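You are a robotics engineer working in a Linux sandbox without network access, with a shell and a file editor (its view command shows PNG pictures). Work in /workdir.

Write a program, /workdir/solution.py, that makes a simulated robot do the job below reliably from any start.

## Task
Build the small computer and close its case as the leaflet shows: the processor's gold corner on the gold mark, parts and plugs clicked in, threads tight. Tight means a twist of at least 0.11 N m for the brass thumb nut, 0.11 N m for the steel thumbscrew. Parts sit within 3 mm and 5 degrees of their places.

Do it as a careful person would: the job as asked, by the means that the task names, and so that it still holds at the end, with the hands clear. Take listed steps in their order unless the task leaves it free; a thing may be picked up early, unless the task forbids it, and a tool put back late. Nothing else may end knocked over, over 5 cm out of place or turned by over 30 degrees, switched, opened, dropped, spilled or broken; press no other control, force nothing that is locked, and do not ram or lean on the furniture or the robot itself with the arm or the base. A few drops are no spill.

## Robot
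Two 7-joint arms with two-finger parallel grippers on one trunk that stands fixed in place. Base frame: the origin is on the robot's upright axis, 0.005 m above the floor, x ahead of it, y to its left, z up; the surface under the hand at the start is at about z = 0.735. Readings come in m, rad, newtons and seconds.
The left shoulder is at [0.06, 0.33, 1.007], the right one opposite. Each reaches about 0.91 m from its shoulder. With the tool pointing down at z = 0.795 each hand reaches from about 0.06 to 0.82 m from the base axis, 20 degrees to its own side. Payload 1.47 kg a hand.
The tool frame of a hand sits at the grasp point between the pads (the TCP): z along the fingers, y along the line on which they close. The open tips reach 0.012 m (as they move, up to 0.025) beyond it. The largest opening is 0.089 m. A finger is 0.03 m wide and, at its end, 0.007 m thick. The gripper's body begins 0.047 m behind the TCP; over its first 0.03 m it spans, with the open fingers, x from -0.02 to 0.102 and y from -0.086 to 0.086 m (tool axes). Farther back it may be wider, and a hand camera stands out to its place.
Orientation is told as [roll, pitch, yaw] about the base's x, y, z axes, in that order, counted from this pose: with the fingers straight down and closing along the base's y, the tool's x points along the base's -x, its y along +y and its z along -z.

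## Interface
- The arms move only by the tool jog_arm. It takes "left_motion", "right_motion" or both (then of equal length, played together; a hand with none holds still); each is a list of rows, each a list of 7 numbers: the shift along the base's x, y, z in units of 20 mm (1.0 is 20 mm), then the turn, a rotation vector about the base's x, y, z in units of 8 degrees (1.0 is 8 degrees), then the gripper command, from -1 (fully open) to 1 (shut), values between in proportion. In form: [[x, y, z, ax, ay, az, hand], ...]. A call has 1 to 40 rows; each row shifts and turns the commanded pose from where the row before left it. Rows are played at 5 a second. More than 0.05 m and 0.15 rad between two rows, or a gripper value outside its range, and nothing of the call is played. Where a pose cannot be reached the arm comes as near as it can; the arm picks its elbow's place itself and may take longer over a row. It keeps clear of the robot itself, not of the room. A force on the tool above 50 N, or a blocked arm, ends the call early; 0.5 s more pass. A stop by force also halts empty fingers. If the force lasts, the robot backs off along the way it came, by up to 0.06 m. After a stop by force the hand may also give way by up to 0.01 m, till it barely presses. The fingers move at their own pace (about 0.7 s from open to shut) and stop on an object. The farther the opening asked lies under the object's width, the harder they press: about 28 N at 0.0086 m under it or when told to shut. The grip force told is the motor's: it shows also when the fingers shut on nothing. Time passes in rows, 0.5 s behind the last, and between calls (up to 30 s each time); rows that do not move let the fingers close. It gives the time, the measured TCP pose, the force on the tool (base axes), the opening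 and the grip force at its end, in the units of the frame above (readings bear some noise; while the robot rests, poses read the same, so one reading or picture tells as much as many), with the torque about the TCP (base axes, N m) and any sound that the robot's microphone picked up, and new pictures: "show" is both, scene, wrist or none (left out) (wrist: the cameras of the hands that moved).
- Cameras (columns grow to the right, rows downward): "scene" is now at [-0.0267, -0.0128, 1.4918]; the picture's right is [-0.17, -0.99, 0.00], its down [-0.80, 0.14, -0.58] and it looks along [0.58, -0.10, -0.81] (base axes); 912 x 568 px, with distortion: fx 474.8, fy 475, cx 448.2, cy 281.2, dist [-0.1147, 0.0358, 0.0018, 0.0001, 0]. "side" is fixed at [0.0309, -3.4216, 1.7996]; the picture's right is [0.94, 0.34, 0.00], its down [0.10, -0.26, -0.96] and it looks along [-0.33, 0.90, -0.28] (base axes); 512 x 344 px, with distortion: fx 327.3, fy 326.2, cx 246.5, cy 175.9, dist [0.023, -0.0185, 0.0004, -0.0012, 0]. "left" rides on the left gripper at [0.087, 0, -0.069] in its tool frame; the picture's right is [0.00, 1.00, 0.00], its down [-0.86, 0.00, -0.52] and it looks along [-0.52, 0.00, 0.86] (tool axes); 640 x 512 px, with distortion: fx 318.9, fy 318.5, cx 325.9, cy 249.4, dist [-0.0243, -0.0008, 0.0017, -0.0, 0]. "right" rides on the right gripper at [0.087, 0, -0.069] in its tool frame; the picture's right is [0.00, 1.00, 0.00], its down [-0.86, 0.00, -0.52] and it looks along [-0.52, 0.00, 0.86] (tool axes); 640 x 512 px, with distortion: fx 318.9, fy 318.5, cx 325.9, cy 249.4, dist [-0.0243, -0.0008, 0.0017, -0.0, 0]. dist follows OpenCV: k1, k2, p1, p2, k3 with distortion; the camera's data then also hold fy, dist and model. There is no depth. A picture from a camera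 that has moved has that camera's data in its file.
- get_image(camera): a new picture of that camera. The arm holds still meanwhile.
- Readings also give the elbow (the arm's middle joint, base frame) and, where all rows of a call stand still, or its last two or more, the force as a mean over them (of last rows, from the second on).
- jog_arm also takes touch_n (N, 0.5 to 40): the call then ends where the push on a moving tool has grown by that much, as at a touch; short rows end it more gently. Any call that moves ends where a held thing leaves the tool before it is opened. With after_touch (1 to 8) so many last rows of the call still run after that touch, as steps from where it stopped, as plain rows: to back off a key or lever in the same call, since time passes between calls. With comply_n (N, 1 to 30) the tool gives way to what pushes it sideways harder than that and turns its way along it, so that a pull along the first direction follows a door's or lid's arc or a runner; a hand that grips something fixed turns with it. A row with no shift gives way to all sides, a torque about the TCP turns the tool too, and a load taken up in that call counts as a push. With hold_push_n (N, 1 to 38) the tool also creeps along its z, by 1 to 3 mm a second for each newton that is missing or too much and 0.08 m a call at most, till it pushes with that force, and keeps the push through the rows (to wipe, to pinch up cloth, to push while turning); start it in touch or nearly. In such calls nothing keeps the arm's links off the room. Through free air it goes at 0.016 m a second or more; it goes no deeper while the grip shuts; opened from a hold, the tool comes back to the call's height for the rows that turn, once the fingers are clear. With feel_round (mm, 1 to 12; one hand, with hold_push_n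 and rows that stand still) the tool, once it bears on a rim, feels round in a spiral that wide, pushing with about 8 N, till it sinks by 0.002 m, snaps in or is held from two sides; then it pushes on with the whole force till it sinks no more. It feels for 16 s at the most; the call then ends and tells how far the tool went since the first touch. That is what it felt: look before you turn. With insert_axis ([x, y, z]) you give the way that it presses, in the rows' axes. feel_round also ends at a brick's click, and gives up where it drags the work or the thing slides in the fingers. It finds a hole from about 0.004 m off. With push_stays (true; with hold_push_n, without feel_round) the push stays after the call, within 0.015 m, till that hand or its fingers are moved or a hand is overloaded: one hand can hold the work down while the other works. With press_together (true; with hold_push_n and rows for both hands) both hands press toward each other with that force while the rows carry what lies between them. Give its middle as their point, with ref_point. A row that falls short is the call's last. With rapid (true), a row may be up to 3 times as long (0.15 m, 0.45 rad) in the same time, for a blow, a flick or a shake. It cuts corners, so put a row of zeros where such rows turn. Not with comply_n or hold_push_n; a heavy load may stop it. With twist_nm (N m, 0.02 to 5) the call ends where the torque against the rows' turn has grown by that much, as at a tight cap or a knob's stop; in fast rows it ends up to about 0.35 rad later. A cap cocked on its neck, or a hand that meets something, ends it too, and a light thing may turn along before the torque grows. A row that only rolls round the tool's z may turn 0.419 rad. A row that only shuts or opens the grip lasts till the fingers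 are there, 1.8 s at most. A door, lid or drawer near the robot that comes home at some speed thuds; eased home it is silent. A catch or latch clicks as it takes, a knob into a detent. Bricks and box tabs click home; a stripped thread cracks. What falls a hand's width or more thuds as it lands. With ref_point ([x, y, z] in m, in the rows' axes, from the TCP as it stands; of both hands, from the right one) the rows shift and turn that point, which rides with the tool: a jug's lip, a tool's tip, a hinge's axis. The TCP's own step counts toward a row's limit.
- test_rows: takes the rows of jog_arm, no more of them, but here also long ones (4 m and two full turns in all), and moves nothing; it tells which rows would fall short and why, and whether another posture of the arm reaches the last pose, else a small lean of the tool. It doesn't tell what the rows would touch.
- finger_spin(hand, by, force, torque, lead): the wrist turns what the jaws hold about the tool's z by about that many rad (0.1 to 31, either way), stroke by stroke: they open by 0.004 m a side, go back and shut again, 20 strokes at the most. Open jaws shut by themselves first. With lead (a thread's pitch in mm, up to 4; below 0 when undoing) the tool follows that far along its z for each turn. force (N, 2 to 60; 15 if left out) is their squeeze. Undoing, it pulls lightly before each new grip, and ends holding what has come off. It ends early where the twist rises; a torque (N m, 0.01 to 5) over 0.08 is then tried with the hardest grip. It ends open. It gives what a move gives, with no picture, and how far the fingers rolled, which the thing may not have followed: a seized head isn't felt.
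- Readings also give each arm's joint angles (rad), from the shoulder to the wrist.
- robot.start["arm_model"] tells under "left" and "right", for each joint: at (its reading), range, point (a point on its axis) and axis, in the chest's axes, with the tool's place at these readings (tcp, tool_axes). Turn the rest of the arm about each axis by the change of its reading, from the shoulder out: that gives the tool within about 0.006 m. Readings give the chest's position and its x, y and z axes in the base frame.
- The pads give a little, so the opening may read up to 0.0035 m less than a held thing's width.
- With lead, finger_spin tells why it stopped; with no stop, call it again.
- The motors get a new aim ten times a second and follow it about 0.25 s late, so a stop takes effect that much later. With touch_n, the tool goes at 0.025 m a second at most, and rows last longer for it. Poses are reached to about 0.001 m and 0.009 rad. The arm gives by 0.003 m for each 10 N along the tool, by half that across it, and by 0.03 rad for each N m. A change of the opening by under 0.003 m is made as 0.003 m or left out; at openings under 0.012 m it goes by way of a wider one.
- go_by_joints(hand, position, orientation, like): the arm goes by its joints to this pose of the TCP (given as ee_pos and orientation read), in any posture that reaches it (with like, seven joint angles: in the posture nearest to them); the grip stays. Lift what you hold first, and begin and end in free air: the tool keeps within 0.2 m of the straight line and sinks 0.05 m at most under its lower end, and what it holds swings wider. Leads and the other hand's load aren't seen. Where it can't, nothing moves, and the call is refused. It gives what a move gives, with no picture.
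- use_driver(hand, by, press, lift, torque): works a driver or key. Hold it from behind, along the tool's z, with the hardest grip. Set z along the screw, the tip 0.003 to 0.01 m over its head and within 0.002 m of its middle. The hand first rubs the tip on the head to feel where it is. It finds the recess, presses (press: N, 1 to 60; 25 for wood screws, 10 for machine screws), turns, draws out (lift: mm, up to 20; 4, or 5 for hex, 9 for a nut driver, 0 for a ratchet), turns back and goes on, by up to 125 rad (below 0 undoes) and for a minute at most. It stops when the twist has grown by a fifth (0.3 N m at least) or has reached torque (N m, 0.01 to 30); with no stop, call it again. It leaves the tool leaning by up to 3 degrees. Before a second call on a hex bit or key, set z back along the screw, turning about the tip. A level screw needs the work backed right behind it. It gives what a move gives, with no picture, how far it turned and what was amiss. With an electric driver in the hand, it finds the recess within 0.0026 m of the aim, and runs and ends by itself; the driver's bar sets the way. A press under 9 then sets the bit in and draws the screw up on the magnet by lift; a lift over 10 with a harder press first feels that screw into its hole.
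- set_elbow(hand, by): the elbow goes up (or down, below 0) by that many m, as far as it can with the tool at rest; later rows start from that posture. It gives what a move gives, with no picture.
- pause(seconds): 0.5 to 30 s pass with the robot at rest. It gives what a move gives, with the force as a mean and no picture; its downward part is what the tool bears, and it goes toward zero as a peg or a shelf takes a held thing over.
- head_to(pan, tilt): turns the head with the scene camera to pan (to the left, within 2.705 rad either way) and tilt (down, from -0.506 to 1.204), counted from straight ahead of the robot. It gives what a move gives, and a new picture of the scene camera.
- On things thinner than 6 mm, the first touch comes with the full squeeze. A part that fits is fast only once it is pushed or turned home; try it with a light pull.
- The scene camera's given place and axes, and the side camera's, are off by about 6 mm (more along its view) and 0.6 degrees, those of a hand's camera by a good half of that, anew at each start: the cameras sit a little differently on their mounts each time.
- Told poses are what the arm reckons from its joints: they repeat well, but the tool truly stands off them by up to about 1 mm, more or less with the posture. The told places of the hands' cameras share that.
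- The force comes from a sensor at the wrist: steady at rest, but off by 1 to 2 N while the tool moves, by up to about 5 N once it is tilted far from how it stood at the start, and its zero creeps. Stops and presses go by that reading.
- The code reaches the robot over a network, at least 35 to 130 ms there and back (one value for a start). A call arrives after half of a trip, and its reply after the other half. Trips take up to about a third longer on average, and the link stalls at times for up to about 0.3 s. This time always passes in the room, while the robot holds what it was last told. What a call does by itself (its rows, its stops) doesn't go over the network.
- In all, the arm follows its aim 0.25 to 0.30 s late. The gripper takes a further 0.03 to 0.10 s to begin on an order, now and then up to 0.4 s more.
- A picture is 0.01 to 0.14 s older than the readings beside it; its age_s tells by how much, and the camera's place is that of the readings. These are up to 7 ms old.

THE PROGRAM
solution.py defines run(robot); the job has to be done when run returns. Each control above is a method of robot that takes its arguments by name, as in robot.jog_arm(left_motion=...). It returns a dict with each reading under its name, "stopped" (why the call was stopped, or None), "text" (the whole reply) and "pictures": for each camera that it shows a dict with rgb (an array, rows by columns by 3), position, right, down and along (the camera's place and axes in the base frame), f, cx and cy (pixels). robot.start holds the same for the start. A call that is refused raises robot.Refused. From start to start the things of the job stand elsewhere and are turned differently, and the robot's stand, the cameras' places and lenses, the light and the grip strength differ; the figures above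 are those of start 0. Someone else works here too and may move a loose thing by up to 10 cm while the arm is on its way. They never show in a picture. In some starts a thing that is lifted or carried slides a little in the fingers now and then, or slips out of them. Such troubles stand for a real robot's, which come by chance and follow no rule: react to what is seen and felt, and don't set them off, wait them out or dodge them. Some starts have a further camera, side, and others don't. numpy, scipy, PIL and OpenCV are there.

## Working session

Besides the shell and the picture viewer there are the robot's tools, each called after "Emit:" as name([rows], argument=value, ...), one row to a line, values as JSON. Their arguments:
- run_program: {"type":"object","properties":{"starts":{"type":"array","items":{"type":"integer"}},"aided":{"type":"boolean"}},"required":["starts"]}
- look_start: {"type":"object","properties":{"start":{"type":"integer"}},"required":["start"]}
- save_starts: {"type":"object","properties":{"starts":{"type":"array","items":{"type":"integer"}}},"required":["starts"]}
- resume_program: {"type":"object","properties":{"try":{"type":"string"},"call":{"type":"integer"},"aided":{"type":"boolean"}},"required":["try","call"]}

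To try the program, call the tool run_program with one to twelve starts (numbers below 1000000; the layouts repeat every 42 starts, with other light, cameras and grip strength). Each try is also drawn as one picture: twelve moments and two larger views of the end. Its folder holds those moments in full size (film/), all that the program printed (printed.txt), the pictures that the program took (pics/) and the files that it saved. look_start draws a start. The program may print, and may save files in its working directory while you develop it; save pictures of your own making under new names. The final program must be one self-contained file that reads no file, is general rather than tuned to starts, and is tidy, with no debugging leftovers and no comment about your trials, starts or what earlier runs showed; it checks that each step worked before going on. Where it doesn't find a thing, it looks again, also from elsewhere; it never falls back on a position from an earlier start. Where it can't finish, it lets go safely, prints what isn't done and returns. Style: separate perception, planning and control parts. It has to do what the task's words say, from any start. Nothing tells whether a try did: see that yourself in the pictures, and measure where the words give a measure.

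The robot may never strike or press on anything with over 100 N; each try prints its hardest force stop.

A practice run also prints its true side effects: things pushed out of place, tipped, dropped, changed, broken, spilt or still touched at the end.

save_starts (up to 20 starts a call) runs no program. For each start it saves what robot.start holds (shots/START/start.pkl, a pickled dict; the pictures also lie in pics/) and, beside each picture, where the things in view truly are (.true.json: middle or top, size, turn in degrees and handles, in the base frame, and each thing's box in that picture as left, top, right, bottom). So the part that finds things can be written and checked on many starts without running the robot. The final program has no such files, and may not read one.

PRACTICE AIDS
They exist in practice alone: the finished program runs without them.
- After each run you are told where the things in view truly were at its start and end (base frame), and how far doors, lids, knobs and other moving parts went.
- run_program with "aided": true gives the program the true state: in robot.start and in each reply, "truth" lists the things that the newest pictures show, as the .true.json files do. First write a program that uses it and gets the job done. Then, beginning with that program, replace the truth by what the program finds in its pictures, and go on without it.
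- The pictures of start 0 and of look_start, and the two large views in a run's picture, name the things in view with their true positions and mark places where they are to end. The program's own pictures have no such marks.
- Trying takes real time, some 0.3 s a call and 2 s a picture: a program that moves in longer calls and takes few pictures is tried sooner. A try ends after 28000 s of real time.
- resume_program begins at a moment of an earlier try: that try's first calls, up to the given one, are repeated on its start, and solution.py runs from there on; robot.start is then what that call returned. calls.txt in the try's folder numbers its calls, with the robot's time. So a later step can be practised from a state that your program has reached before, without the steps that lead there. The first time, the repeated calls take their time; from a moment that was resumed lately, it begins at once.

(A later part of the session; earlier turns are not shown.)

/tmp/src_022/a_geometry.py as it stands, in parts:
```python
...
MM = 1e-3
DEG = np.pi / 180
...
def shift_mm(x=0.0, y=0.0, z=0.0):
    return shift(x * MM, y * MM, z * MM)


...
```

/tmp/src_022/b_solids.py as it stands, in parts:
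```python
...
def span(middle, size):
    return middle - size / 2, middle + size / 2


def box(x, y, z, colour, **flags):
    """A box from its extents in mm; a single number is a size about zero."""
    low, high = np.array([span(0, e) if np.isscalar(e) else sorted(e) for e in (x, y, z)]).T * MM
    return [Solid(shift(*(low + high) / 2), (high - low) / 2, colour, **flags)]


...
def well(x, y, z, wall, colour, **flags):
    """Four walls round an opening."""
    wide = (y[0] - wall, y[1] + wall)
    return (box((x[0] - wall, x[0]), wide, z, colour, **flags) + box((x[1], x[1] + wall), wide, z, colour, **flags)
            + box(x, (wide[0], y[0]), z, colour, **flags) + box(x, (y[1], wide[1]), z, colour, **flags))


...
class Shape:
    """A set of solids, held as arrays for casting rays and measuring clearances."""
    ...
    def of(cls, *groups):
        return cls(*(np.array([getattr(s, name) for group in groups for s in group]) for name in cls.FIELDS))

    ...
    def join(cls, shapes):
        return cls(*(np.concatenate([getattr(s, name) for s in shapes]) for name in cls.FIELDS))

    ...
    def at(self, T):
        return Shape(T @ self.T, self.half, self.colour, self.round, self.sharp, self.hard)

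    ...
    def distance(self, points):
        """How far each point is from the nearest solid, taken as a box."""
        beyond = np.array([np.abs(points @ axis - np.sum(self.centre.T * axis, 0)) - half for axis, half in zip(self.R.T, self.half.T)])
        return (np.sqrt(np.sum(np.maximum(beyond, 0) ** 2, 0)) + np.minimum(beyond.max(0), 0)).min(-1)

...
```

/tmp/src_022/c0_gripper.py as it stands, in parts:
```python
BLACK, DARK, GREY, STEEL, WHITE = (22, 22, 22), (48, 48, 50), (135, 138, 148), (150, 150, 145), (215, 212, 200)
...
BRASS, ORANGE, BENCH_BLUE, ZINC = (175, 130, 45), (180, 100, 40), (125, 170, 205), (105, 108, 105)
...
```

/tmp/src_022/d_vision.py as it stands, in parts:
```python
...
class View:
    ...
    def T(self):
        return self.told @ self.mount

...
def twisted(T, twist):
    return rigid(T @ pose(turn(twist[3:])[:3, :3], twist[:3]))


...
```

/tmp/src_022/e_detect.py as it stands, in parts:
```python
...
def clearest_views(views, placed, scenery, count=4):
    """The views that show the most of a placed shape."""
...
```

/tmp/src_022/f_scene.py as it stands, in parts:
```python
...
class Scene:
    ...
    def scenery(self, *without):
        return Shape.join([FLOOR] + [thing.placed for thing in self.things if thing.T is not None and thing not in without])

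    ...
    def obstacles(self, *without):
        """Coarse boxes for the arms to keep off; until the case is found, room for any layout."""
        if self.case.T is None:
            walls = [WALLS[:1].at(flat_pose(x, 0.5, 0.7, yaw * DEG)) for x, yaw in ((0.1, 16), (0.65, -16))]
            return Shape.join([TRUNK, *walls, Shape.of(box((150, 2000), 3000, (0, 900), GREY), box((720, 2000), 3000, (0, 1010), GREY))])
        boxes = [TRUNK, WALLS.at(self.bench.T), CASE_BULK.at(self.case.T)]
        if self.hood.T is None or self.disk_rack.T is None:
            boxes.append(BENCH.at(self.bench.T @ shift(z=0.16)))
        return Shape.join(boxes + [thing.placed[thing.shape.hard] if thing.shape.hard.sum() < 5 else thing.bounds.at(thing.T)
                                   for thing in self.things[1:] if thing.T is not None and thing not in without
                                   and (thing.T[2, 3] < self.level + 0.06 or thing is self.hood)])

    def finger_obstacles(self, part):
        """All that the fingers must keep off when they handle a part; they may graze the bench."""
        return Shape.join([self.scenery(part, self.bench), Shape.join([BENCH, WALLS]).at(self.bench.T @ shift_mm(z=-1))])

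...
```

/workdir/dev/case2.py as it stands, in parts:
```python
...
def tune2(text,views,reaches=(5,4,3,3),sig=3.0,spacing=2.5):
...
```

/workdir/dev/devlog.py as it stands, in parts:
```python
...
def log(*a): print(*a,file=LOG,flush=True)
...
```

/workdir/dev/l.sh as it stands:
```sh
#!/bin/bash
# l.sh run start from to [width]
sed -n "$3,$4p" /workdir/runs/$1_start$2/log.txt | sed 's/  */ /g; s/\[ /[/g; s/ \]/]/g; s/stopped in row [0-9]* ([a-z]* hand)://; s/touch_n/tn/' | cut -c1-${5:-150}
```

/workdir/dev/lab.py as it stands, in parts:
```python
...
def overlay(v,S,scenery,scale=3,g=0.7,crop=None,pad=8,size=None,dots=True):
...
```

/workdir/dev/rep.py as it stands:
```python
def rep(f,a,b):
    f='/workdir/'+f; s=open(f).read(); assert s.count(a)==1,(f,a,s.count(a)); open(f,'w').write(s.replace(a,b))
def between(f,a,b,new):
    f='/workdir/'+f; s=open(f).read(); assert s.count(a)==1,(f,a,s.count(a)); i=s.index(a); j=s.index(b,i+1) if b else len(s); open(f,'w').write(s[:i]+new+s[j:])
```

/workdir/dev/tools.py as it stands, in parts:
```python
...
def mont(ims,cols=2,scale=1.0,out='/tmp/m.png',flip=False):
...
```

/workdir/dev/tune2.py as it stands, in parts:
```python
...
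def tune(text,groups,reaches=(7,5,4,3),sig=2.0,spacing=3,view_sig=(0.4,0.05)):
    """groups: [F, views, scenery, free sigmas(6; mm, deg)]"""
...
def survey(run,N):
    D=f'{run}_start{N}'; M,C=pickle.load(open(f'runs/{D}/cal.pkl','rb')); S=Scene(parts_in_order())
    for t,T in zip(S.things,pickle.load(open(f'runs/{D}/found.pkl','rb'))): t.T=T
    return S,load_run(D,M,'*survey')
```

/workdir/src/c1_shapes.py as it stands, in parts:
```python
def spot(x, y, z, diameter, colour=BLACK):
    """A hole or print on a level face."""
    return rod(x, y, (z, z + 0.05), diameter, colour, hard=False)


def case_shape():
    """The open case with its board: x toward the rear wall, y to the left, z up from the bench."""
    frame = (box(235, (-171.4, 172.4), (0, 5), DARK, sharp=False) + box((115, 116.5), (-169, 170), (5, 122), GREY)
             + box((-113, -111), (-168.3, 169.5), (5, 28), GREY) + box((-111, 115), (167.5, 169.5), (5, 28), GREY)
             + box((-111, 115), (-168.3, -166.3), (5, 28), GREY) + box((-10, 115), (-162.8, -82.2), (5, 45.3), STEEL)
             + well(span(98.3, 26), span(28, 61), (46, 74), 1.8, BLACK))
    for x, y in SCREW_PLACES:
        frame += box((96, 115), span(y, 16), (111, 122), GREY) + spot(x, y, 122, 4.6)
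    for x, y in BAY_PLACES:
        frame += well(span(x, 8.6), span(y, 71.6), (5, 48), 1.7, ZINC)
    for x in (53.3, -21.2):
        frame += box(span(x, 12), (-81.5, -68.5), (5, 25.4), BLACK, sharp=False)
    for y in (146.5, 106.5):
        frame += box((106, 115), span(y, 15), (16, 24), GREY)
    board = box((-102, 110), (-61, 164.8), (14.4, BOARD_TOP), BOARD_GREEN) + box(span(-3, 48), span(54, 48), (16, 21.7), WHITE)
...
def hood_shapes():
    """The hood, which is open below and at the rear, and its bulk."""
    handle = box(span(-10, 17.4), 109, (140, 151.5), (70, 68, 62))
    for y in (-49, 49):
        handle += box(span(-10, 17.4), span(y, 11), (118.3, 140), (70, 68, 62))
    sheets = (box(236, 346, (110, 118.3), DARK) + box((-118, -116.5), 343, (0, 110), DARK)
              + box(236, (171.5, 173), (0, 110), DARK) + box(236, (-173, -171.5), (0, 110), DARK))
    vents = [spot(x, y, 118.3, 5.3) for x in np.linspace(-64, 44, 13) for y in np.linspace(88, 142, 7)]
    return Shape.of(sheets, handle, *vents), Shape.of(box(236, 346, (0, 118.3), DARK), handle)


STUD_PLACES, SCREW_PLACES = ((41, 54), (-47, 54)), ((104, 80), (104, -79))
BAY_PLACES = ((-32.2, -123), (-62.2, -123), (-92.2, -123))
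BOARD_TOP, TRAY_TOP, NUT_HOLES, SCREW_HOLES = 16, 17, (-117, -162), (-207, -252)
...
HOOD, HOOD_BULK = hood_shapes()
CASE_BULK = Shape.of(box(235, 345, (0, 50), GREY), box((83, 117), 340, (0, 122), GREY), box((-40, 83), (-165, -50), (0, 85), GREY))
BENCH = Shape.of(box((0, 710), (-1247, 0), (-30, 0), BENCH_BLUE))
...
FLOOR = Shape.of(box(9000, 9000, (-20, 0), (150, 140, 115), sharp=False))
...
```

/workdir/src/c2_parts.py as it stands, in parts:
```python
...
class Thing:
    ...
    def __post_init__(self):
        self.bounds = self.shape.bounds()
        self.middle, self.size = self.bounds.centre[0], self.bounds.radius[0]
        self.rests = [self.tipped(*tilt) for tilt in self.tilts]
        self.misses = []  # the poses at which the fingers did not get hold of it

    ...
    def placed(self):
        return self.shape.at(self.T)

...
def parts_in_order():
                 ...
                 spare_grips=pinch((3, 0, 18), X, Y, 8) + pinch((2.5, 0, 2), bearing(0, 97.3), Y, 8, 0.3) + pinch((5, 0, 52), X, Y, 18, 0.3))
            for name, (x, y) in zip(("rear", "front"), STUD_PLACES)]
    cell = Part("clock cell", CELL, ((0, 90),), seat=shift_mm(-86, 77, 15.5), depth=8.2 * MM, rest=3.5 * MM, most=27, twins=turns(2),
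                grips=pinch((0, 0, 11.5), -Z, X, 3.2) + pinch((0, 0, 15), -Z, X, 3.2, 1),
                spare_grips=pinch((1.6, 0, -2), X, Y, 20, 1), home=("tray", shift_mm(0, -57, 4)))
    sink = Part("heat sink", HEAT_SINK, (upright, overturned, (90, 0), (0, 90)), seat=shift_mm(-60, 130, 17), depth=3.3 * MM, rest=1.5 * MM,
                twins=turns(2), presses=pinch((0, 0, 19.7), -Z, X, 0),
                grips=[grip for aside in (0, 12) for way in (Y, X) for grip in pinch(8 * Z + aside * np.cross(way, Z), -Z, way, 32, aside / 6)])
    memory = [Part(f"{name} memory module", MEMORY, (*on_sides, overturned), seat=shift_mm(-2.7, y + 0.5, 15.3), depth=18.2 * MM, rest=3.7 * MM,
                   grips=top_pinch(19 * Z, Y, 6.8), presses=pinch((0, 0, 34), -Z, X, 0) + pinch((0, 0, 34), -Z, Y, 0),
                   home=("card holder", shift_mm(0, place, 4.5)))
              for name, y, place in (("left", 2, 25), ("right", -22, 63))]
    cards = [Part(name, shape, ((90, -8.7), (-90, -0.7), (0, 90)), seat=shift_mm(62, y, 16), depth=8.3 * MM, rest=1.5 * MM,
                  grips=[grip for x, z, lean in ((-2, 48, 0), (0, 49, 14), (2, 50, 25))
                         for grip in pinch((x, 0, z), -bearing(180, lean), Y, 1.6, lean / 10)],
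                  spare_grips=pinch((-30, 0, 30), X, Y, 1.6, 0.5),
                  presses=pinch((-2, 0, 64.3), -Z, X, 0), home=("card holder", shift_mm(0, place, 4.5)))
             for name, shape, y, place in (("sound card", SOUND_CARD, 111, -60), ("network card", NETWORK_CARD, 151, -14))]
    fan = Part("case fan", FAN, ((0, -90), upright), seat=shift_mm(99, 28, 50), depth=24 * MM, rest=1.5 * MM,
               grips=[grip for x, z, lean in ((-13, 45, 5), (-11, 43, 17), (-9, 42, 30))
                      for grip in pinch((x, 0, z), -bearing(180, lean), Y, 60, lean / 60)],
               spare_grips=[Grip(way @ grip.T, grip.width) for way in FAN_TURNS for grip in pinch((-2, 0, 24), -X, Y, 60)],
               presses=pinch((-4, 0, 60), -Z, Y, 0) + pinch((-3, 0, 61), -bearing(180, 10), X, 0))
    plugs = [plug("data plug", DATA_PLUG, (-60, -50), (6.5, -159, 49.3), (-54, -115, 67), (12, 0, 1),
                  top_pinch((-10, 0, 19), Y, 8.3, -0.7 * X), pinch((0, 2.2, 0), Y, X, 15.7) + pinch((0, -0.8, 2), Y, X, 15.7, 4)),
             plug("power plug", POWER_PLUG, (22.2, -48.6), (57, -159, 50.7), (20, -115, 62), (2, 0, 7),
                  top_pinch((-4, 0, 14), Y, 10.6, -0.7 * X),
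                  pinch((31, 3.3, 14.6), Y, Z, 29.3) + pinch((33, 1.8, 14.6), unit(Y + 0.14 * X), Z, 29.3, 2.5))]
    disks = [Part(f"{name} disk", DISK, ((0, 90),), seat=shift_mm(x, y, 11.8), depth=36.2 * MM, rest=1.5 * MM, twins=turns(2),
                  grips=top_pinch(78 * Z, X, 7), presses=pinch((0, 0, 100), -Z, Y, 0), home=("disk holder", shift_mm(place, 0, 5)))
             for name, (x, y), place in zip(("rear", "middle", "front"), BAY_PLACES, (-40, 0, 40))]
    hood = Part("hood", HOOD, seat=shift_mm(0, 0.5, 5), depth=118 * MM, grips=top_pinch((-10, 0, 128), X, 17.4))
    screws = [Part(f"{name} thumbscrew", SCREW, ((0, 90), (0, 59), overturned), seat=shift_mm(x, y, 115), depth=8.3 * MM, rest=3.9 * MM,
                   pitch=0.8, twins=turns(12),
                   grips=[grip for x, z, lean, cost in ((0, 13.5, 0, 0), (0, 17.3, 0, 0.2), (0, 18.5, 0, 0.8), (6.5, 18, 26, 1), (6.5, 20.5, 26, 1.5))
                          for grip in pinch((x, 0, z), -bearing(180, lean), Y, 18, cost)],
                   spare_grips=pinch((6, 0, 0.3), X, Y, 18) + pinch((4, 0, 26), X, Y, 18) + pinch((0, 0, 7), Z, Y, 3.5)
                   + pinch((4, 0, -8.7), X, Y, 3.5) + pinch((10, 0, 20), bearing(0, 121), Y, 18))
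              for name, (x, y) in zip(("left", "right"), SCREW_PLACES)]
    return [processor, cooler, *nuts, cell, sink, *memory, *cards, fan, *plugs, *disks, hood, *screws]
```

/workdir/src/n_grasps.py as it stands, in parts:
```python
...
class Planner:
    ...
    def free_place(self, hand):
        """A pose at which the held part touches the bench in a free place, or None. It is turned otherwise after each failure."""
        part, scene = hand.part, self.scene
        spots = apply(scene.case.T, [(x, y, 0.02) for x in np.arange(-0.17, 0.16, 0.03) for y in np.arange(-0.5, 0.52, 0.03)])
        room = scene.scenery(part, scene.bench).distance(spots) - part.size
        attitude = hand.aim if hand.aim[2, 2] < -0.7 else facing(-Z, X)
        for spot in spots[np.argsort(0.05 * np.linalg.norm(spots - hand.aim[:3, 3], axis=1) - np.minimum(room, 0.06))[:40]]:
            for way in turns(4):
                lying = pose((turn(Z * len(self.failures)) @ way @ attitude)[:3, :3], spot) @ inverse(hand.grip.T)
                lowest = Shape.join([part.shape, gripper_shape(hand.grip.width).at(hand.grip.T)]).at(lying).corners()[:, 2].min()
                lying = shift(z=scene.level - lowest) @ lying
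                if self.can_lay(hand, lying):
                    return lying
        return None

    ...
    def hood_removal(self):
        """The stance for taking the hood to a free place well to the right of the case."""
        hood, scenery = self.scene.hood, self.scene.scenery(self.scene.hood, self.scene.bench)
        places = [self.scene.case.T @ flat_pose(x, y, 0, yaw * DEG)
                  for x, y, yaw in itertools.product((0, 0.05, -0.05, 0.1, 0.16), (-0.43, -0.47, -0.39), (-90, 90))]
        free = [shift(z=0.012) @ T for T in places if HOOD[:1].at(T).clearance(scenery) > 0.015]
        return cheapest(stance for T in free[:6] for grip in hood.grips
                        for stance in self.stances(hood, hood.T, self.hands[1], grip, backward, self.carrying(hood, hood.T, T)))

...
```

```bash
cd /workdir && python - <<'E'
import re,glob,numpy as np,collections
np.set_printoptions(precision=2,suppress=True,linewidth=200)
R=collections.defaultdict(list)
for f in glob.glob('runs/022_*/log.txt'):
    for l in open(f):
        m=re.match(r'\s+(RESULT|FELT) (.*?) \[(.*)\]',l)
        if m: R[m[2],m[1]].append(np.array(m[3].split(),float))
for k in dict.fromkeys(k[0] for k in R): print(k.ljust(20),np.median(R[k,'RESULT'],0),np.median(np.abs(R[k,'RESULT']-np.median(R[k,'RESULT'],0)),0)[:3],'FELT',np.median(R[k,'FELT'],0)[:3])
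E
cat > /tmp/th.py <<'E'
exec(open('/workdir/dev/tune2.py').read())
text='''
L,W,t,lip=~236,~346,~118.3,~110
hx=span(~-10, ~17.4); hy=~0
handle = box(hx, span(hy,~109), (~140, ~151.5), (70, 68, 62))
for y in (~-49, ~49): handle += box(hx, span(y, 11), (t, 140), (70, 68, 62))
sheets = (box(L, W, (lip, t), DARK) + box((-L/2, -L/2+1.5), W-3, (0, lip), DARK) + box(L, (W/2-1.5, W/2), (0, lip), DARK) + box(L, (-W/2, -W/2+1.5), (0, lip), DARK))
vents = [spot(x, y, t, ~5.3) for x in np.linspace(~-64, ~44, 13) for y in np.linspace(~88, ~142, 7)]
vents+=[spot(~102.2,y,t,~6.2,BENCH_BLUE) for y in (~78,~-78)]
S=Shape.of(sheets, handle, *vents)
'''
G=[]
for N in range(42,54):
    S,V=survey('022',N); M={v.side:v.mount for v in V}; V=clearest_views(V,HOOD_BULK.at(S.hood.T),FLOOR,6); G.append([S.hood.T,V,S.scenery(S.hood),[2,2,.2,.05,.05,.5]])
print([len(g[1]) for g in G]); H,x=tune(text,G,(5,4,3,3)); print(x)
mont([overlay(g[1][j],H.at(twisted(g[0],xx*np.repeat((MM,DEG),3))),g[2],size=600) for g,xx in list(zip(G,x))[8:11] for j in (0,2)],3,1)
E
time OMP_NUM_THREADS=2 python /tmp/th.py
```

```text
processor            [-0.2  -0.09  0.14  0.06 -0.02 -0.11] [0.08 0.06 0.07] FELT [-0.49 -0.07  1.84]
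cooler               [ 0.03 -0.21 -0.11 -0.27  0.1   0.05] [0.23 0.22 0.08] FELT [ 0.04 -0.11  0.09]
rear thumb nut       [ 0.    0.02 -0.64 -0.05  0.    0.  ] [0.48 0.16 1.11] FELT [-0.01 -0.12  4.62]
front thumb nut      [ 1.21 -0.21 -1.49 -0.08 -0.77  0.  ] [1.17 0.32 1.01] FELT [-0.12 -0.03  4.53]
clock cell           [0.03 0.03 0.03 0.   0.25 0.1 ] [0.16 0.31 0.16] FELT [-0.15  0.02  0.47]
heat sink            [ 0.04 -0.15  1.87  0.18 -0.07  0.13] [0.43 0.61 0.24] FELT [0.11 0.2  1.11]
left memory module   [-0.37 -0.33  0.18  0.3   0.1  -0.04] [0.17 0.19 0.17] FELT [-0.24 -0.33  4.46]
right memory module  [-0.23 -0.36  0.07 -0.48  0.04 -0.03] [0.28 0.12 0.04] FELT [-0.34 -0.11  4.29]
sound card           [-0.4  -0.07 -0.26  0.12 -0.34  0.14] [0.47 0.37 0.29] FELT [-0.74  0.41  1.27]
network card         [-0.32 -0.36 -0.05 -0.09 -0.27  0.01] [0.31 0.28 0.14] FELT [-0.68  0.18  0.99]
case fan             [ 0.89  0.06  0.19  0.21 -0.25 -0.32] [0.22 0.11 0.03] FELT [ 0.54 -0.31  1.42]
data plug            [-0.01 -0.11  0.6  -0.65 -0.33  0.51] [0.23 0.43 0.15] FELT [-0.57  0.06  0.54]
power plug           [-0.12 -1.1  -0.34  0.96 -0.02 -0.33] [0.26 0.3  0.35] FELT [-0.08  0.07  3.79]
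rear disk            [-0.1   0.25  0.28 -0.03  0.03  0.03] [0.23 0.12 0.47] FELT [0.19 0.39 1.27]
middle disk          [-0.25 -0.05  0.52  0.01  0.2  -0.15] [0.73 0.23 0.31] FELT [0.16 0.48 1.34]
front disk           [-0.31  0.02  0.46  0.08  0.16  0.08] [0.52 0.37 0.3 ] FELT [ 0.   -0.24  0.17]
hood                 [ 0.93  0.47  0.56 -0.05 -0.07  0.  ] [0.48 0.48 0.15] FELT [0.72 0.3  1.1 ]
left thumbscrew      [-0.73  0.08 -0.31 -0.19 -0.47  0.  ] [0.45 0.35 1.77] FELT [-0.27  0.39  4.53]
right thumbscrew     [-0.65  1.46 -0.5  -0.27 -0.6   0.  ] [0.96 0.69 0.31] FELT [ 0.38 -0.16  4.31]
[6, 6, 6, 6, 6, 6, 6, 6, 6, 6, 6, 6]
support 0.645

L,W,t,lip=235.6{-0.4 s0.7},345.5{-0.5 s0.7},118.2{-0.1 s0.6},107.0{-3.0 s0.7?}
hx=span(-10.0{-0.0 s0.6}, 17.0{-0.4 s0.6}); hy=-0.1{-0.1 s0.5?}
handle = box(hx, span(hy,108.7{-0.3 s0.5?}), (139.0{-1.0 s0.7?}, 151.1{-0.4 s0.5}), (70, 68, 62))
for y in (-48.9{+0.1 s0.5?}, 48.8{-0.2 s0.4?}): handle += box(hx, span(y, 11), (t, 140), (70, 68, 62))
sheets = (box(L, W, (lip, t), DARK) + box((-L/2, -L/2+1.5), W-3, (0, lip), DARK) + box(L, (W/2-1.5, W/2), (0, lip), DARK) + box(L, (-W/2, -W/2+1.5), (0, lip), DARK))
vents = [spot(x, y, t, 4.9{-0.4 s0.7}) for x in np.linspace(-63.9{+0.1 s0.7}, 44.1{+0.1 s0.6}, 13) for y in np.linspace(87.9{-0.1 s0.6}, 141.9{-0.1 s0.7}, 7)]
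vents+=[spot(101.5{-0.7 s0.4},y,t,5.3{-0.9 s0.5},BENCH_BLUE) for y in (78.1{+0.1 s0.4?},-78.1{-0.1 s0.5})]
S=Shape.of(sheets, handle, *vents)

[[ 0.05 -0.08  0.05 -0.    0.   -0.03]
 [-0.01 -0.07  0.06 -0.02  0.01  0.03]
 [-0.07 -0.07 -0.    0.   -0.01  0.07]
 [-0.19 -0.02  0.04  0.02  0.01  0.02]
 [-0.23 -0.09 -0.11  0.01  0.01  0.03]
 [-0.04  0.06 -0.16  0.02 -0.02 -0.02]
 [ 0.55 -0.36 -0.04 -0.01 -0.01  0.01]
 [-0.02  0.06  0.06 -0.02  0.01  0.  ]
 [ 0.2   0.03 -0.09  0.01 -0.01 -0.04]
 [ 0.19  0.16  0.17  0.02  0.01  0.  ]
 [-0.   -0.02  0.01 -0.01  0.    0.01]
 [ 0.02 -0.23 -0.03  0.01 -0.02  0.02]]
real	0m8.944s
user	0m17.081s
sys	0m0.128s
```

View /tmp/m.png

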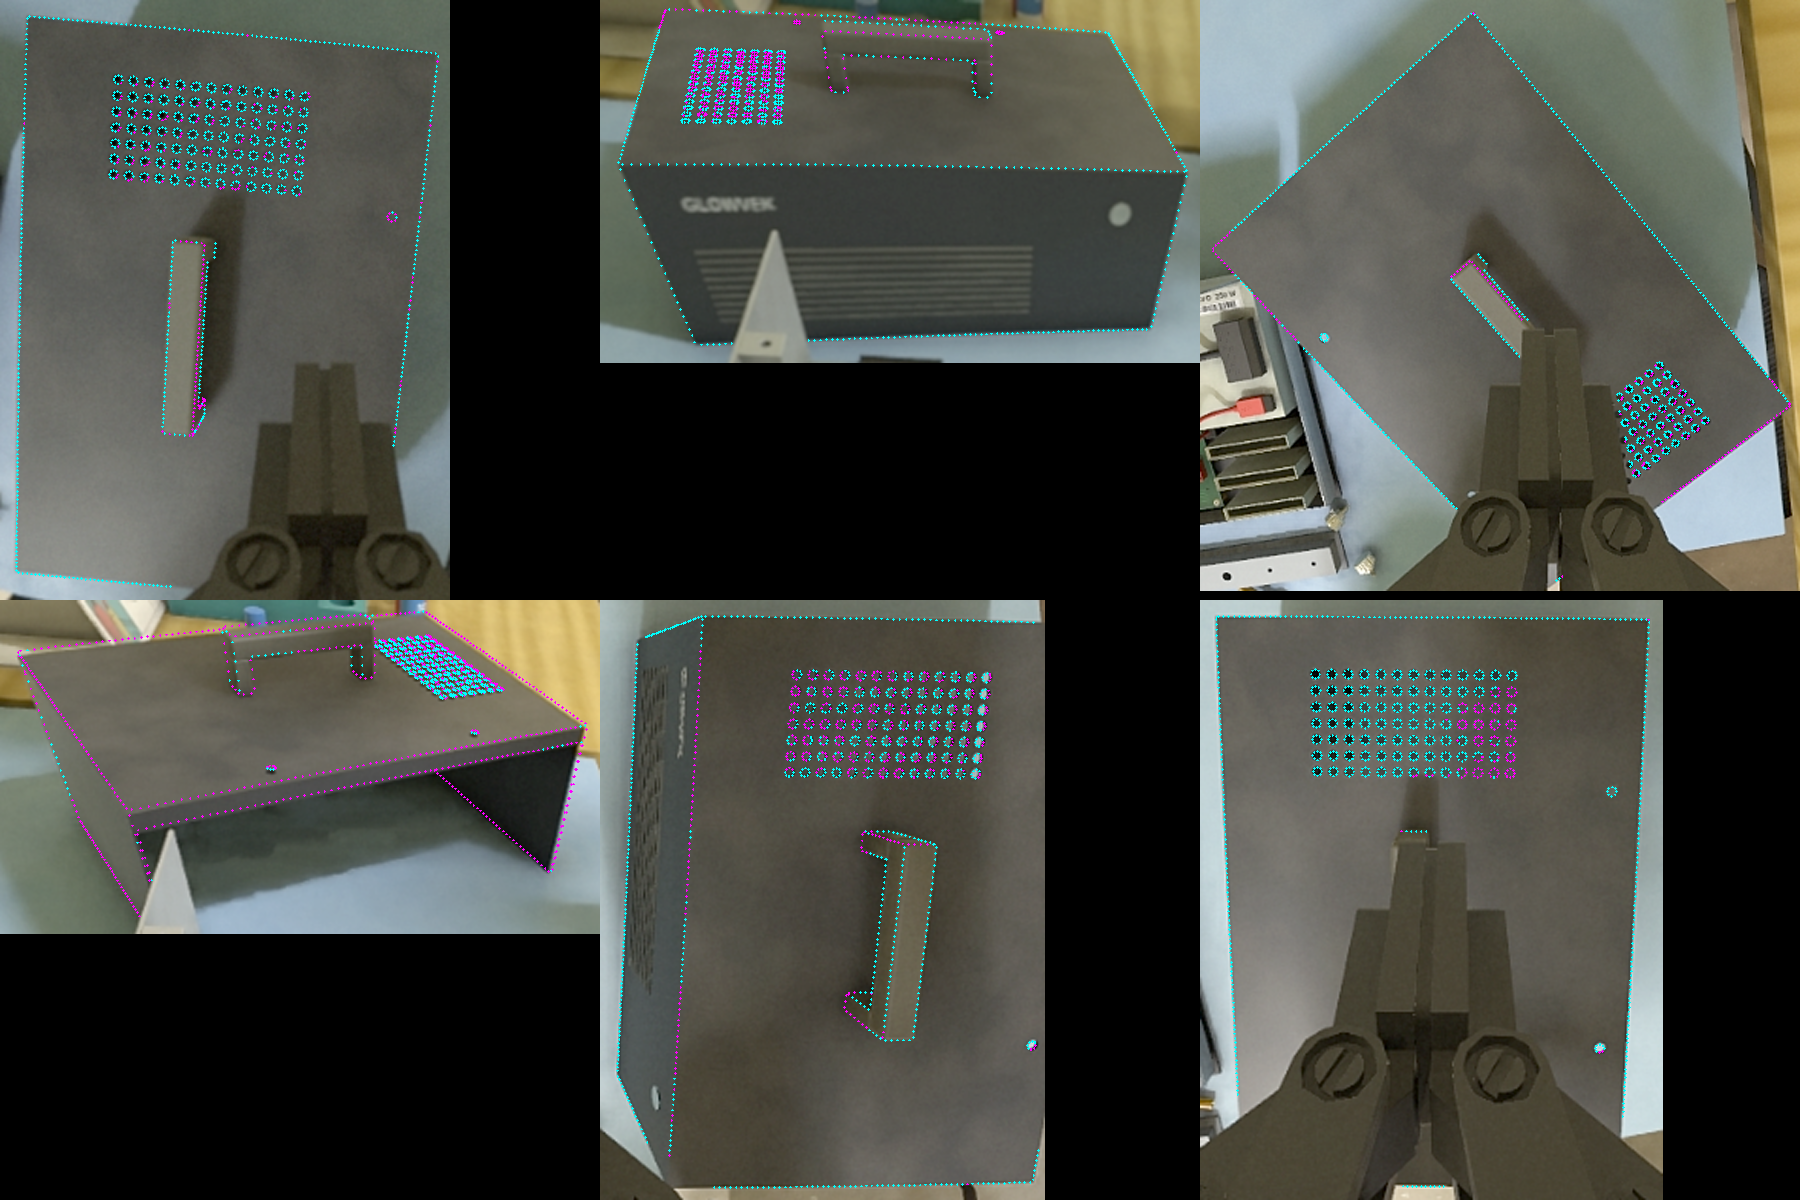

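```bash
cd /workdir && python - <<'E'
exec(open('/workdir/dev/rep.py').read())
f='src/c1_shapes.py'
between(f,'    frame = (box(235,','    for x, y in SCREW_PLACES','''    frame = (box((-116, 119), (-172, 176), (0, 5), DARK, sharp=False) + box((115, 117), (-168, 172), (5, 122), GREY)
             + box((-113, -111), (-168, 172), (5, 28), GREY) + box((-111, 115), (170, 172), (5, 28), GREY)
             + box((-111, 115), (-168, -166), (5, 28), GREY) + box((-10, 115), (-162.9, -82.1), (5, 45.3), STEEL)
             + well(span(100, 26), span(28, 61), (46, 74), 1.9, BLACK))
''')
rep(f,'((104, 80), (104, -79))','((104, 80), (104, -76))')
rep(f,'((-32.2, -123), (-62.2, -123), (-92.2, -123))','((-32.1, -122.8), (-62.1, -122.8), (-92.1, -122.8))')
between(f,'    sheets = (box(236','    return Shape.of(sheets','''    sheets = (box(235.7, 345.6, (107, 118.3), DARK) + box((-117.85, -116.3), 342.6, (0, 107), DARK)
              + box(235.7, (171.3, 172.8), (0, 107), DARK) + box(235.7, (-172.8, -171.3), (0, 107), DARK)
              + spot(102, 78, 118.3, 6) + spot(102, -78, 118.3, 6))
    vents = [spot(x, y, 118.3, 5) for x in np.linspace(-64, 44, 13) for y in np.linspace(88, 142, 7)]
''')
rep(f,'CASE_BULK = Shape.of(box(235, 345, (0, 50), GREY), box((83, 117), 340, (0, 122), GREY), box((-40, 83), (-165, -50), (0, 85), GREY))',
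'''CASE_BULK = Shape.of(box(235, (-172, 175), (0, 50), GREY), box((83, 117), (-168, 172), (0, 122), GREY),
                     box((-40, 83), (-165, -50), (0, 85), GREY))''')
f='src/c2_parts.py'
rep(f,'seat=shift_mm(0, 0.5, 5)','seat=shift_mm(2, 2, 5)')
rep(f,'seat=shift_mm(99, 28, 50)','seat=shift_mm(99.7, 28, 50)')
rep(f,'shift_mm(-2.7, y + 0.5, 15.3)','shift_mm(-2.9, y + 0.25, 15.3)')
rep(f,'''        self.middle, self.size =''','''        hard = HOOD_BULK if self.shape is HOOD else self.shape[self.shape.hard]
        self.bulk = hard if len(hard) < 5 else self.bounds
        self.middle, self.size =''')
f='src/f_scene.py'
between(f,'        return Shape.join(boxes + [thing.placed[','    def finger_obstacles','''        return Shape.join(boxes + [thing.bulk.at(thing.T) for thing in self.things[1:] if thing.T is not None and thing not in without
                                   and (thing.T[2, 3] < self.level + 0.06 or thing is self.hood)])

''')
f='src/n_grasps.py'
rep(f,'HOOD[:1].at(T)','HOOD_BULK.at(T)')
rep(f,'room = scene.scenery(part, scene.bench).distance(spots) - part.size','room = scene.obstacles(part, scene.bench).distance(spots) - part.size')
E
grep -n "HOOD\b" src/*.py | grep -v c1_; cat src/a_geometry.py | sed -n 1,200p; cat dev/ev.py
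```

```text
src/c2_parts.py:23:        hard = HOOD_BULK if self.shape is HOOD else self.shape[self.shape.hard]
src/c2_parts.py:151:    hood = Part("hood", HOOD, seat=shift_mm(2, 2, 5), depth=118 * MM, grips=top_pinch((-10, 0, 128), X, 17.4))
src/f_scene.py:13:        self.parts, self.hood = parts, next(part for part in parts if part.shape is HOOD)
src/f_scene.py:119:            shape = Shape.join([CASE, HOOD.at(self.hood.home[1])]) if self.hood.seated else CASE
import collections
import functools
import itertools
from dataclasses import dataclass

import cv2
import numpy as np
from scipy import ndimage
from scipy.optimize import least_squares
from scipy.sparse.csgraph import dijkstra
from scipy.spatial.distance import cdist
from scipy.spatial.transform import Rotation

MM = 1e-3
DEG = np.pi / 180
X, Y, Z = np.eye(3)


# ======================================================================================
# Geometry: poses are 4 x 4 matrices, lengths are in metres
# ======================================================================================

def unit(v):
    return v / np.maximum(np.linalg.norm(v, axis=-1, keepdims=True), 1e-12)


def wrap(angle):
    return (angle + np.pi) % (2 * np.pi) - np.pi


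def pose(rotation=None, position=(0, 0, 0)):
    T = np.eye(4)
    if rotation is not None:
        T[:3, :3] = rotation
    T[:3, 3] = position
    return T


def shift(x=0.0, y=0.0, z=0.0):
    return pose(position=(x, y, z))


def shift_mm(x=0.0, y=0.0, z=0.0):
    return shift(x * MM, y * MM, z * MM)


def turn(rotvec):
    return pose(cv2.Rodrigues(np.asarray(rotvec, float))[0])


def inverse(T):
    return pose(T[:3, :3].T, -T[:3, :3].T @ T[:3, 3])


def rigid(T):
    """The pose without the rounding errors that long chains of products gather."""
    return pose(Rotation.from_matrix(T[:3, :3]).as_matrix(), T[:3, 3])


def apply(T, points):
    """Points moved by a pose, or by each of an array of poses."""
    return np.asarray(points) @ np.swapaxes(T[..., :3, :3], -1, -2) + (T[:3, 3] if T.ndim == 2 else T[:, None, :3, 3])


def rotvec_of(T):
    return Rotation.from_matrix(T[:3, :3]).as_rotvec()


def step_between(A, B):
    """The shift and the turn, in the base's axes, that lead from one pose to another."""
    return np.r_[B[:3, 3] - A[:3, 3], rotvec_of(B @ inverse(A))]


def stepped(T, step):
    return pose((turn(step[3:]) @ T)[:3, :3], T[:3, 3] + step[:3])


def yaw_of(T):
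    return np.arctan2(T[1, 0], T[0, 0])


def flat_pose(x, y, z, yaw):
    return shift(x, y, z) @ turn(Z * yaw)


def halfway(A, B):
    return pose((A @ turn(rotvec_of(inverse(A) @ B) / 2))[:3, :3], (A[:3, 3] + B[:3, 3]) / 2)


def gap(A, B):
    """Distance and angle between two poses."""
    return np.linalg.norm(A[:3, 3] - B[:3, 3]), np.linalg.norm(rotvec_of(inverse(A) @ B))


def axis_rotations(axis, angles):
    """One rotation matrix about the axis for each angle."""
    K = np.cross(np.eye(3), axis)
    angles = np.asarray(angles)[..., None, None]
    return np.eye(3) + np.sin(angles) * K + (1 - np.cos(angles)) * (K @ K)


def angle_about(axis, a, b):
    """The angle about the axis that turns a toward b."""
    return np.arctan2(np.cross(a, b) @ axis, np.sum(a * b, -1) - (a @ axis) * (b @ axis))


def facing(along, toward, position=(0, 0, 0)):
    """The pose whose z is `along` and whose x leans to `toward`."""
    z = unit(np.asarray(along, float))
    y = unit(np.cross(z, toward))
    return pose(np.array([np.cross(y, z), y, z]).T, position)


def bearing(azimuth, tilt=90):
    """The direction that leans from straight up toward an azimuth, both in degrees."""
    return (turn(Z * azimuth * DEG) @ turn(Y * tilt * DEG))[:3, 2]
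import sys,glob,re
# ev.py RUN [start...]: event chains per part
AB={'it slipped out of the fingers':'slip','the fingers met something':'met','the fingers missed it':'miss'}
for f in sorted(glob.glob(f'/workdir/runs/{sys.argv[1]}_start*/log.txt'),key=lambda f:int(f.split('start')[1].split('/')[0])):
    s=f.split('start')[1].split('/')[0]
    if sys.argv[2:] and s not in sys.argv[2:]: continue
    P={}; part='survey'; hand=''
    for i,l in enumerate(open(f),1):
        k=None
        if l.startswith('PART'): part=l[5:].split(' cpu')[0]; P.setdefault(part,[f'@{i}'])
        elif l.startswith('FAILED'):
            k=l.strip().split(': ',1)[-1]; k=AB.get(k) or next((w for w in ('no room','not found','not click','not go in','not fast','stopped','refused','no free way','no grip','caught','not be told','thread') if w in k),k[:40]); k=k.upper().replace(' ','_')+f'@{i}'
            if P.get(part,[''])[-1]=='D' and k.startswith('SLIP'): k=None
        elif l.startswith('DROP'): k='D'
        elif l.startswith('  trace'): k='t'
        elif l.startswith('  spots') and part!='survey': k='c'
        elif l.startswith('  hand over'): k='ho'
        elif l.startswith('  set aside'): k='aside'
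        elif l.startswith('  draw'): k='draw'
        elif l.startswith('  nudge'): k='nudge'
        elif l.startswith('  seat'): k='seat'
        elif l.startswith('GAVE UP'): k='***'
        if k and (k!=P.setdefault(part,['@0'])[-1]): P[part].append(k)
    for p,v in P.items():
        if set(v[1:])-{'seat','ho'}: print(s,p,*v)
```

```bash
cd /workdir && python dev/ev.py 022 42 49 50 51 53 | cut -c1-600; cat dev/q.sh
```

```text
42 cooler @132 c seat NOT_GO_IN@196 seat
42 power plug @1129 ho seat NOT_CLICK@1222 seat
42 left thumbscrew @1462 ho seat SLIP@1519 t c ho seat
42 right thumbscrew @1725 c ho seat
49 rear thumb nut @174 ho SLIP@192 t SLIP@226 t ho seat
49 sound card @860 seat SLIP@878 t ho seat
49 case fan @1032 ho IT_FOUND_NO_WAY_THERE;_NOTHING_MOVED@1053 t ho seat
49 hood @1466 seat NOT_FAST@1500 c
50 clock cell @545 seat SLIP@564 t ho seat
50 sound card @843 seat NOT_CLICK@906 seat
50 network card @955 seat SLIP@973 STOPPED@976 t ho seat
50 left thumbscrew @1532 c ho seat
50 right thumbscrew @1738 ho seat NOT_GO_IN@1799 seat
51 case fan @927 ho seat NOT_GO_IN@1029 seat
51 hood @1416 SLIP@1435 t c draw NO_ROOM@1553 c NO_ROOM@1610 NO_ROOM@1612 c nudge NO_ROOM@1639 c NO_ROOM@1699 c NO_ROOM@1712 c NO_ROOM@1731 c NO_ROOM@1772 c NO_ROOM@1793 c NO_ROOM@1812 c NO_ROOM@1876
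53 cooler @151 seat SLIP@168 t seat
53 data plug @1033 ho seat NOT_GO_IN@1093 seat NOT_GO_IN@1129 seat
53 hood @1455 c aside c seat
53 left thumbscrew @1566 c ho seat
53 right thumbscrew @1786 c ho seat
#!/bin/bash
# q.sh run start from to [width]: without calls and sweeps
sed -n "$3,$4p" /workdir/runs/$1_start$2/log.txt | grep -v "^ *#\|swept\|spots\|stroke\|anchor" | sed 's/  */ /g; s/\[ /[/g; s/ \]/]/g; s/<run_path>.Failed: //' | cut -c1-${5:-130}
```

```bash
cd /workdir && dev/l.sh 022 49 1032 1058 200; echo; dev/l.sh 022 49 1478 1502 170; echo; dev/l.sh 022 50 966 980 200
```

```text
PART case fan cpu 146
 pick right 8 cost 4.08 width 60.0 open 77.9 [274.3 298.4 777.7 180. 0. 79.7]
 #814 t=1461.3 L jog p [581.3 135.9 914.1] err [0.1 0.1 -0.8] F [0.3 -0.2 -0.7] w 14.1 
 #815 t=1463.8 L go_ p [400.4 338.8 1130.4] err [0.4 -1.2 0.4] F [0.4 -0.1 -0.4] w 14.1 
 #816 t=1466.9 R go_ p [287.9 -83.3 1099.2] err [-0.4 0. 0.1] F [0.7 0.2 -0.1] w 0.0 
 #818 t=1469.4 R go_ p [423.6 65.5 1099.1] err [0.3 0.3 0.1] F [0.8 -0.1 -0.1] w 0.0 
 #820 t=1471.6 R go_ p [441.8 178.2 1099.2] err [-0.4 0.5 0.2] F [0.6 0. -0.3] w 0.0 
 #822 t=1473.1 R jog p [441.8 177.9 1099.4] err [-0.4 0.2 0.4] F [0.7 0. -0.4] w 77.9 
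 #823 t=1474.5 R go_ p [376.1 117.6 1003.7] err [-0.8 0. -0.2] F [0.2 0.3 -0.4] w 77.9 
 #824 t=1476.5 R go_ p [307. 161.5 872.7] err [0.3 -0.8 0.1] F [0.1 0. -0.3] w 77.9 
 #825 t=1478.0 R go_ p [274.4 298.2 832.6] err [0.1 -0.3 -0.1] F [0.1 0. -0.4] w 77.9 
 follow case fan near 0.93 far 0.93 c 0.38 n 722 moved [-0.54 0.29 0.8 -0.07 -0.01 0.05]
 #827 t=1479.8 R jog p [274. 299. 813.7] err [0.2 0.2 0.2] F [0.2 0.2 -0.2] w 77.9 
 #828 t=1482.4 R jog {'tn': 6} p [274.2 299.1 778.9] err [0.4 0.4 0.4] F [0.1 0.1 -0.5] w 77.9 
 #829 t=1484.1 R jog p [274.1 299. 779.1] err [0.3 0.3 0.6] F [0.1 0.1 -0.4] w 60.0 
 #830 t=1486.1 R jog {'tn': 14} p [274.1 298.5 808.9] err [0.3 -0.2 0.4] F [0. 0.1 -1.] w 60.0 
 follow case fan near 0.80 far 0.80 c 0.38 n 980 moved [0.15 0.44 -0.4 -0.13 0.09 -0.05]
 hand over 3 cost 3.71 + 0.77 [472.1 154.7 877.7 126.6 0.5 180.] [466.3 203.7 883. -179.1 -53.4 -90.8]
REFUSED right go_by_joints [0.93 0.9 0.49 1.25 -0.43 1.09 0.07] {'hand': array('right', dtype='<U5'), 'position': array([0.47, 0.15, 0.88]), 'orientation': array([0.93, -0.01, -0.]), 'like': array([0.
 #832 t=1490.0 R go_ p [312.1 268.2 850.8] err [0.6 0.3 0.6] F [0. 0.3 -0.8] w 60.0 
 #833 t=1492.7 R go_ p [455.8 174.8 879.] err [-16.4 20.1 1.3] F [0.2 -0.3 -0.5] w 0.0 stopped (right hand): the held thing left the tool {'UNLIKE': [0.03, 0.03, -0.01, -0.07, -0.25, 0.06, 0.07]}
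FAILED Refused: it found no way there; nothing moved

The above exception was the direct cause of the following exception:

<run_path>.Refusal: the robot refused a move: it found no way there; nothing moved


 #1165 t=2050.0 R jog p [534.5 -54.2 1039.4] err [2.4 -31.6 8.8] F [0.1 0. -5.3] w 17.5 
 #1166 t=2051.4 R jog p [532.1 -23.3 1030.6] err [-0. -0.7 0.] F [0.1 0.1 -5.4] w 17.5 
 #1167 t=2052.4 L jog p [400.1 340.1 1130.1] err [0.1 0.1 0.1] F [0.6 -0.1 -1.1] w 0.0 
 #1168 t=2054.3 L go_ p [593.4 156.2 1175.3] err [0.1 -0.5 0.] F [0.1 -0.1 -1.3] w 0.0 
 watch 
 anchor 0.00 0 [0. 0. 0. 0. 0. 0.] 0.58 255 [0.48 1.96 -0.3 0.01 0.01 0.06]
 follow hood near 0.68 far 0.68 c 0.75 n 2306 moved [1.72 -0.05 -0.23 0.18 -0.33 0.32]
 over seat [-0.09 -3.02 125.86 0.33 0.11 -0.24]
 #1171 t=2056.2 R jog p [532. -21.6 1030.1] err [0.1 -1.3 -0.2] F [0.2 -0.1 -5.6] w 17.5 
 anchor 0.00 0 [0. 0. 0. 0. 0. 0.] 0.67 207 [-0.42 0.6 -0.09 -0.01 0.02 -0.03]
 follow hood near 0.71 far 0.71 c 0.72 n 2288 moved [0.27 0.15 -0.12 0.07 -0.1 -0.07]
 over seat [-0.13 -0.62 125.89 0.44 0.04 -0.1]
 #1174 t=2058.5 R jog p [532.1 -20.8 1024.] err [0.2 -1. -0.2] F [0.3 0.1 -5.5] w 17.5 
 #1175 t=2067.1 R jog {'tn': 3} p [532.6 -20.9 928.2] err [0.7 -1.1 26.8] F [0.2 0.3 -5.3] w 17.5 
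 #1176 t=2070.1 R jog {'tn': 3} p [532.8 -20.8 905.3] err [0.9 -1. 3.9] F [0.3 0.2 -3.8] w 17.5  TOUCH 
 down? [0.79 -1.17 1.11 -0.02 -0.02 -0.16]
 FELT hood [0.79 -1.17 1.11 -0.02 -0.02 -0.16]
 #1177 t=2071.1 R jog p [532.1 -21.4 905.4] err [-0.7 -0.6 0.1] F [0.5 0.3 -0.9] w 29.3 
 #1178 t=2072.9 R jog p [532. -21. 945.2] err [-0.8 -0.2 -0.1] F [0.4 0.3 -1.] w 29.3 
 anchor 0.00 0 [0. 0. 0. 0. 0. 0.] 0.00 0 [0. 0. 0. 0. 0. 0.]
 follow hood near 0.82 far 0.83 c 0.79 n 2550 moved [2.02 -0.69 2.52 0.02 -0.58 0.13]
 RESULT hood [2.68 -1.02 2.52 -0.05 -0.58 0.13]
FAILED <run_path>.Failed: the hood is not fast in its seat
PART hood cpu 229
 #1181 t=2076.1 L go_ p [400.5 339.4 1129.9] err [0.5 -0.6 -0.1] F [0.8 -0.1 -0.9] w 0.0 

 follow network card near 0.78 far 0.80 c 0.43 n 111 moved [0.16 -0.02 -0.04 0.01 -0.01 -0.03]
 #752 t=1355.8 L jog p [786.6 351.8 850.5] err [-0.5 0.4 -0.3] F [0.8 0.5 -0.5] w 20.0 
 #753 t=1358.5 L jog {'tn': 6} p [795.1 349.7 817.1] err [-0.3 -0.3 0.3] F [0.3 -0.1 0.] w 20.0 
 #754 t=1359.8 L jog p [795.2 350.2 817.] err [-0.2 0.2 0.2] F [0.5 0.9 0.3] w 1.6 
 #755 t=1361.9 L jog {'tn': 14} p [795.2 349.3 846.5] err [-0.2 -0.7 -0.3] F [0.7 0.2 -0.7] w 1.6 
 seat cost 0.09 open 19.5 [728.2 121.8 828.7 180. -14.2 -14.]
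 #756 t=1362.9 L jog p [795. 349.2 866.8] err [-0.4 -0.8 -0.] F [0.6 0.2 -0.1] w 0.0 
FAILED <run_path>.Failed: it slipped out of the fingers
PART network card cpu 97
 #757 t=1363.3 L jog p [795. 349.2 866.9] err [-0.4 -0.8 -59.9] F [0.4 0.1 -0.3] w 0.0  the held thing left the tool 
FAILED <run_path>.Failed: the left hand was stopped on its way
PART network card cpu 97
 #758 t=1364.4 L jog p [794.3 349.4 926.1] err [-0.7 0.2 -0.8] F [0.8 0.2 -0.1] w 0.0 
 #759 t=1366.3 L go_ p [598.3 -59.3 1092.5] err [-0.4 0.2 0.5] F [0.5 -0.1 0.] w 0.0 
 #761 t=1367.8 L go_ p [733.5 89.6 1092.2] err [-0.2 0.2 -0.3] F [0.5 -0.2 -0.1] w 0.0 
```

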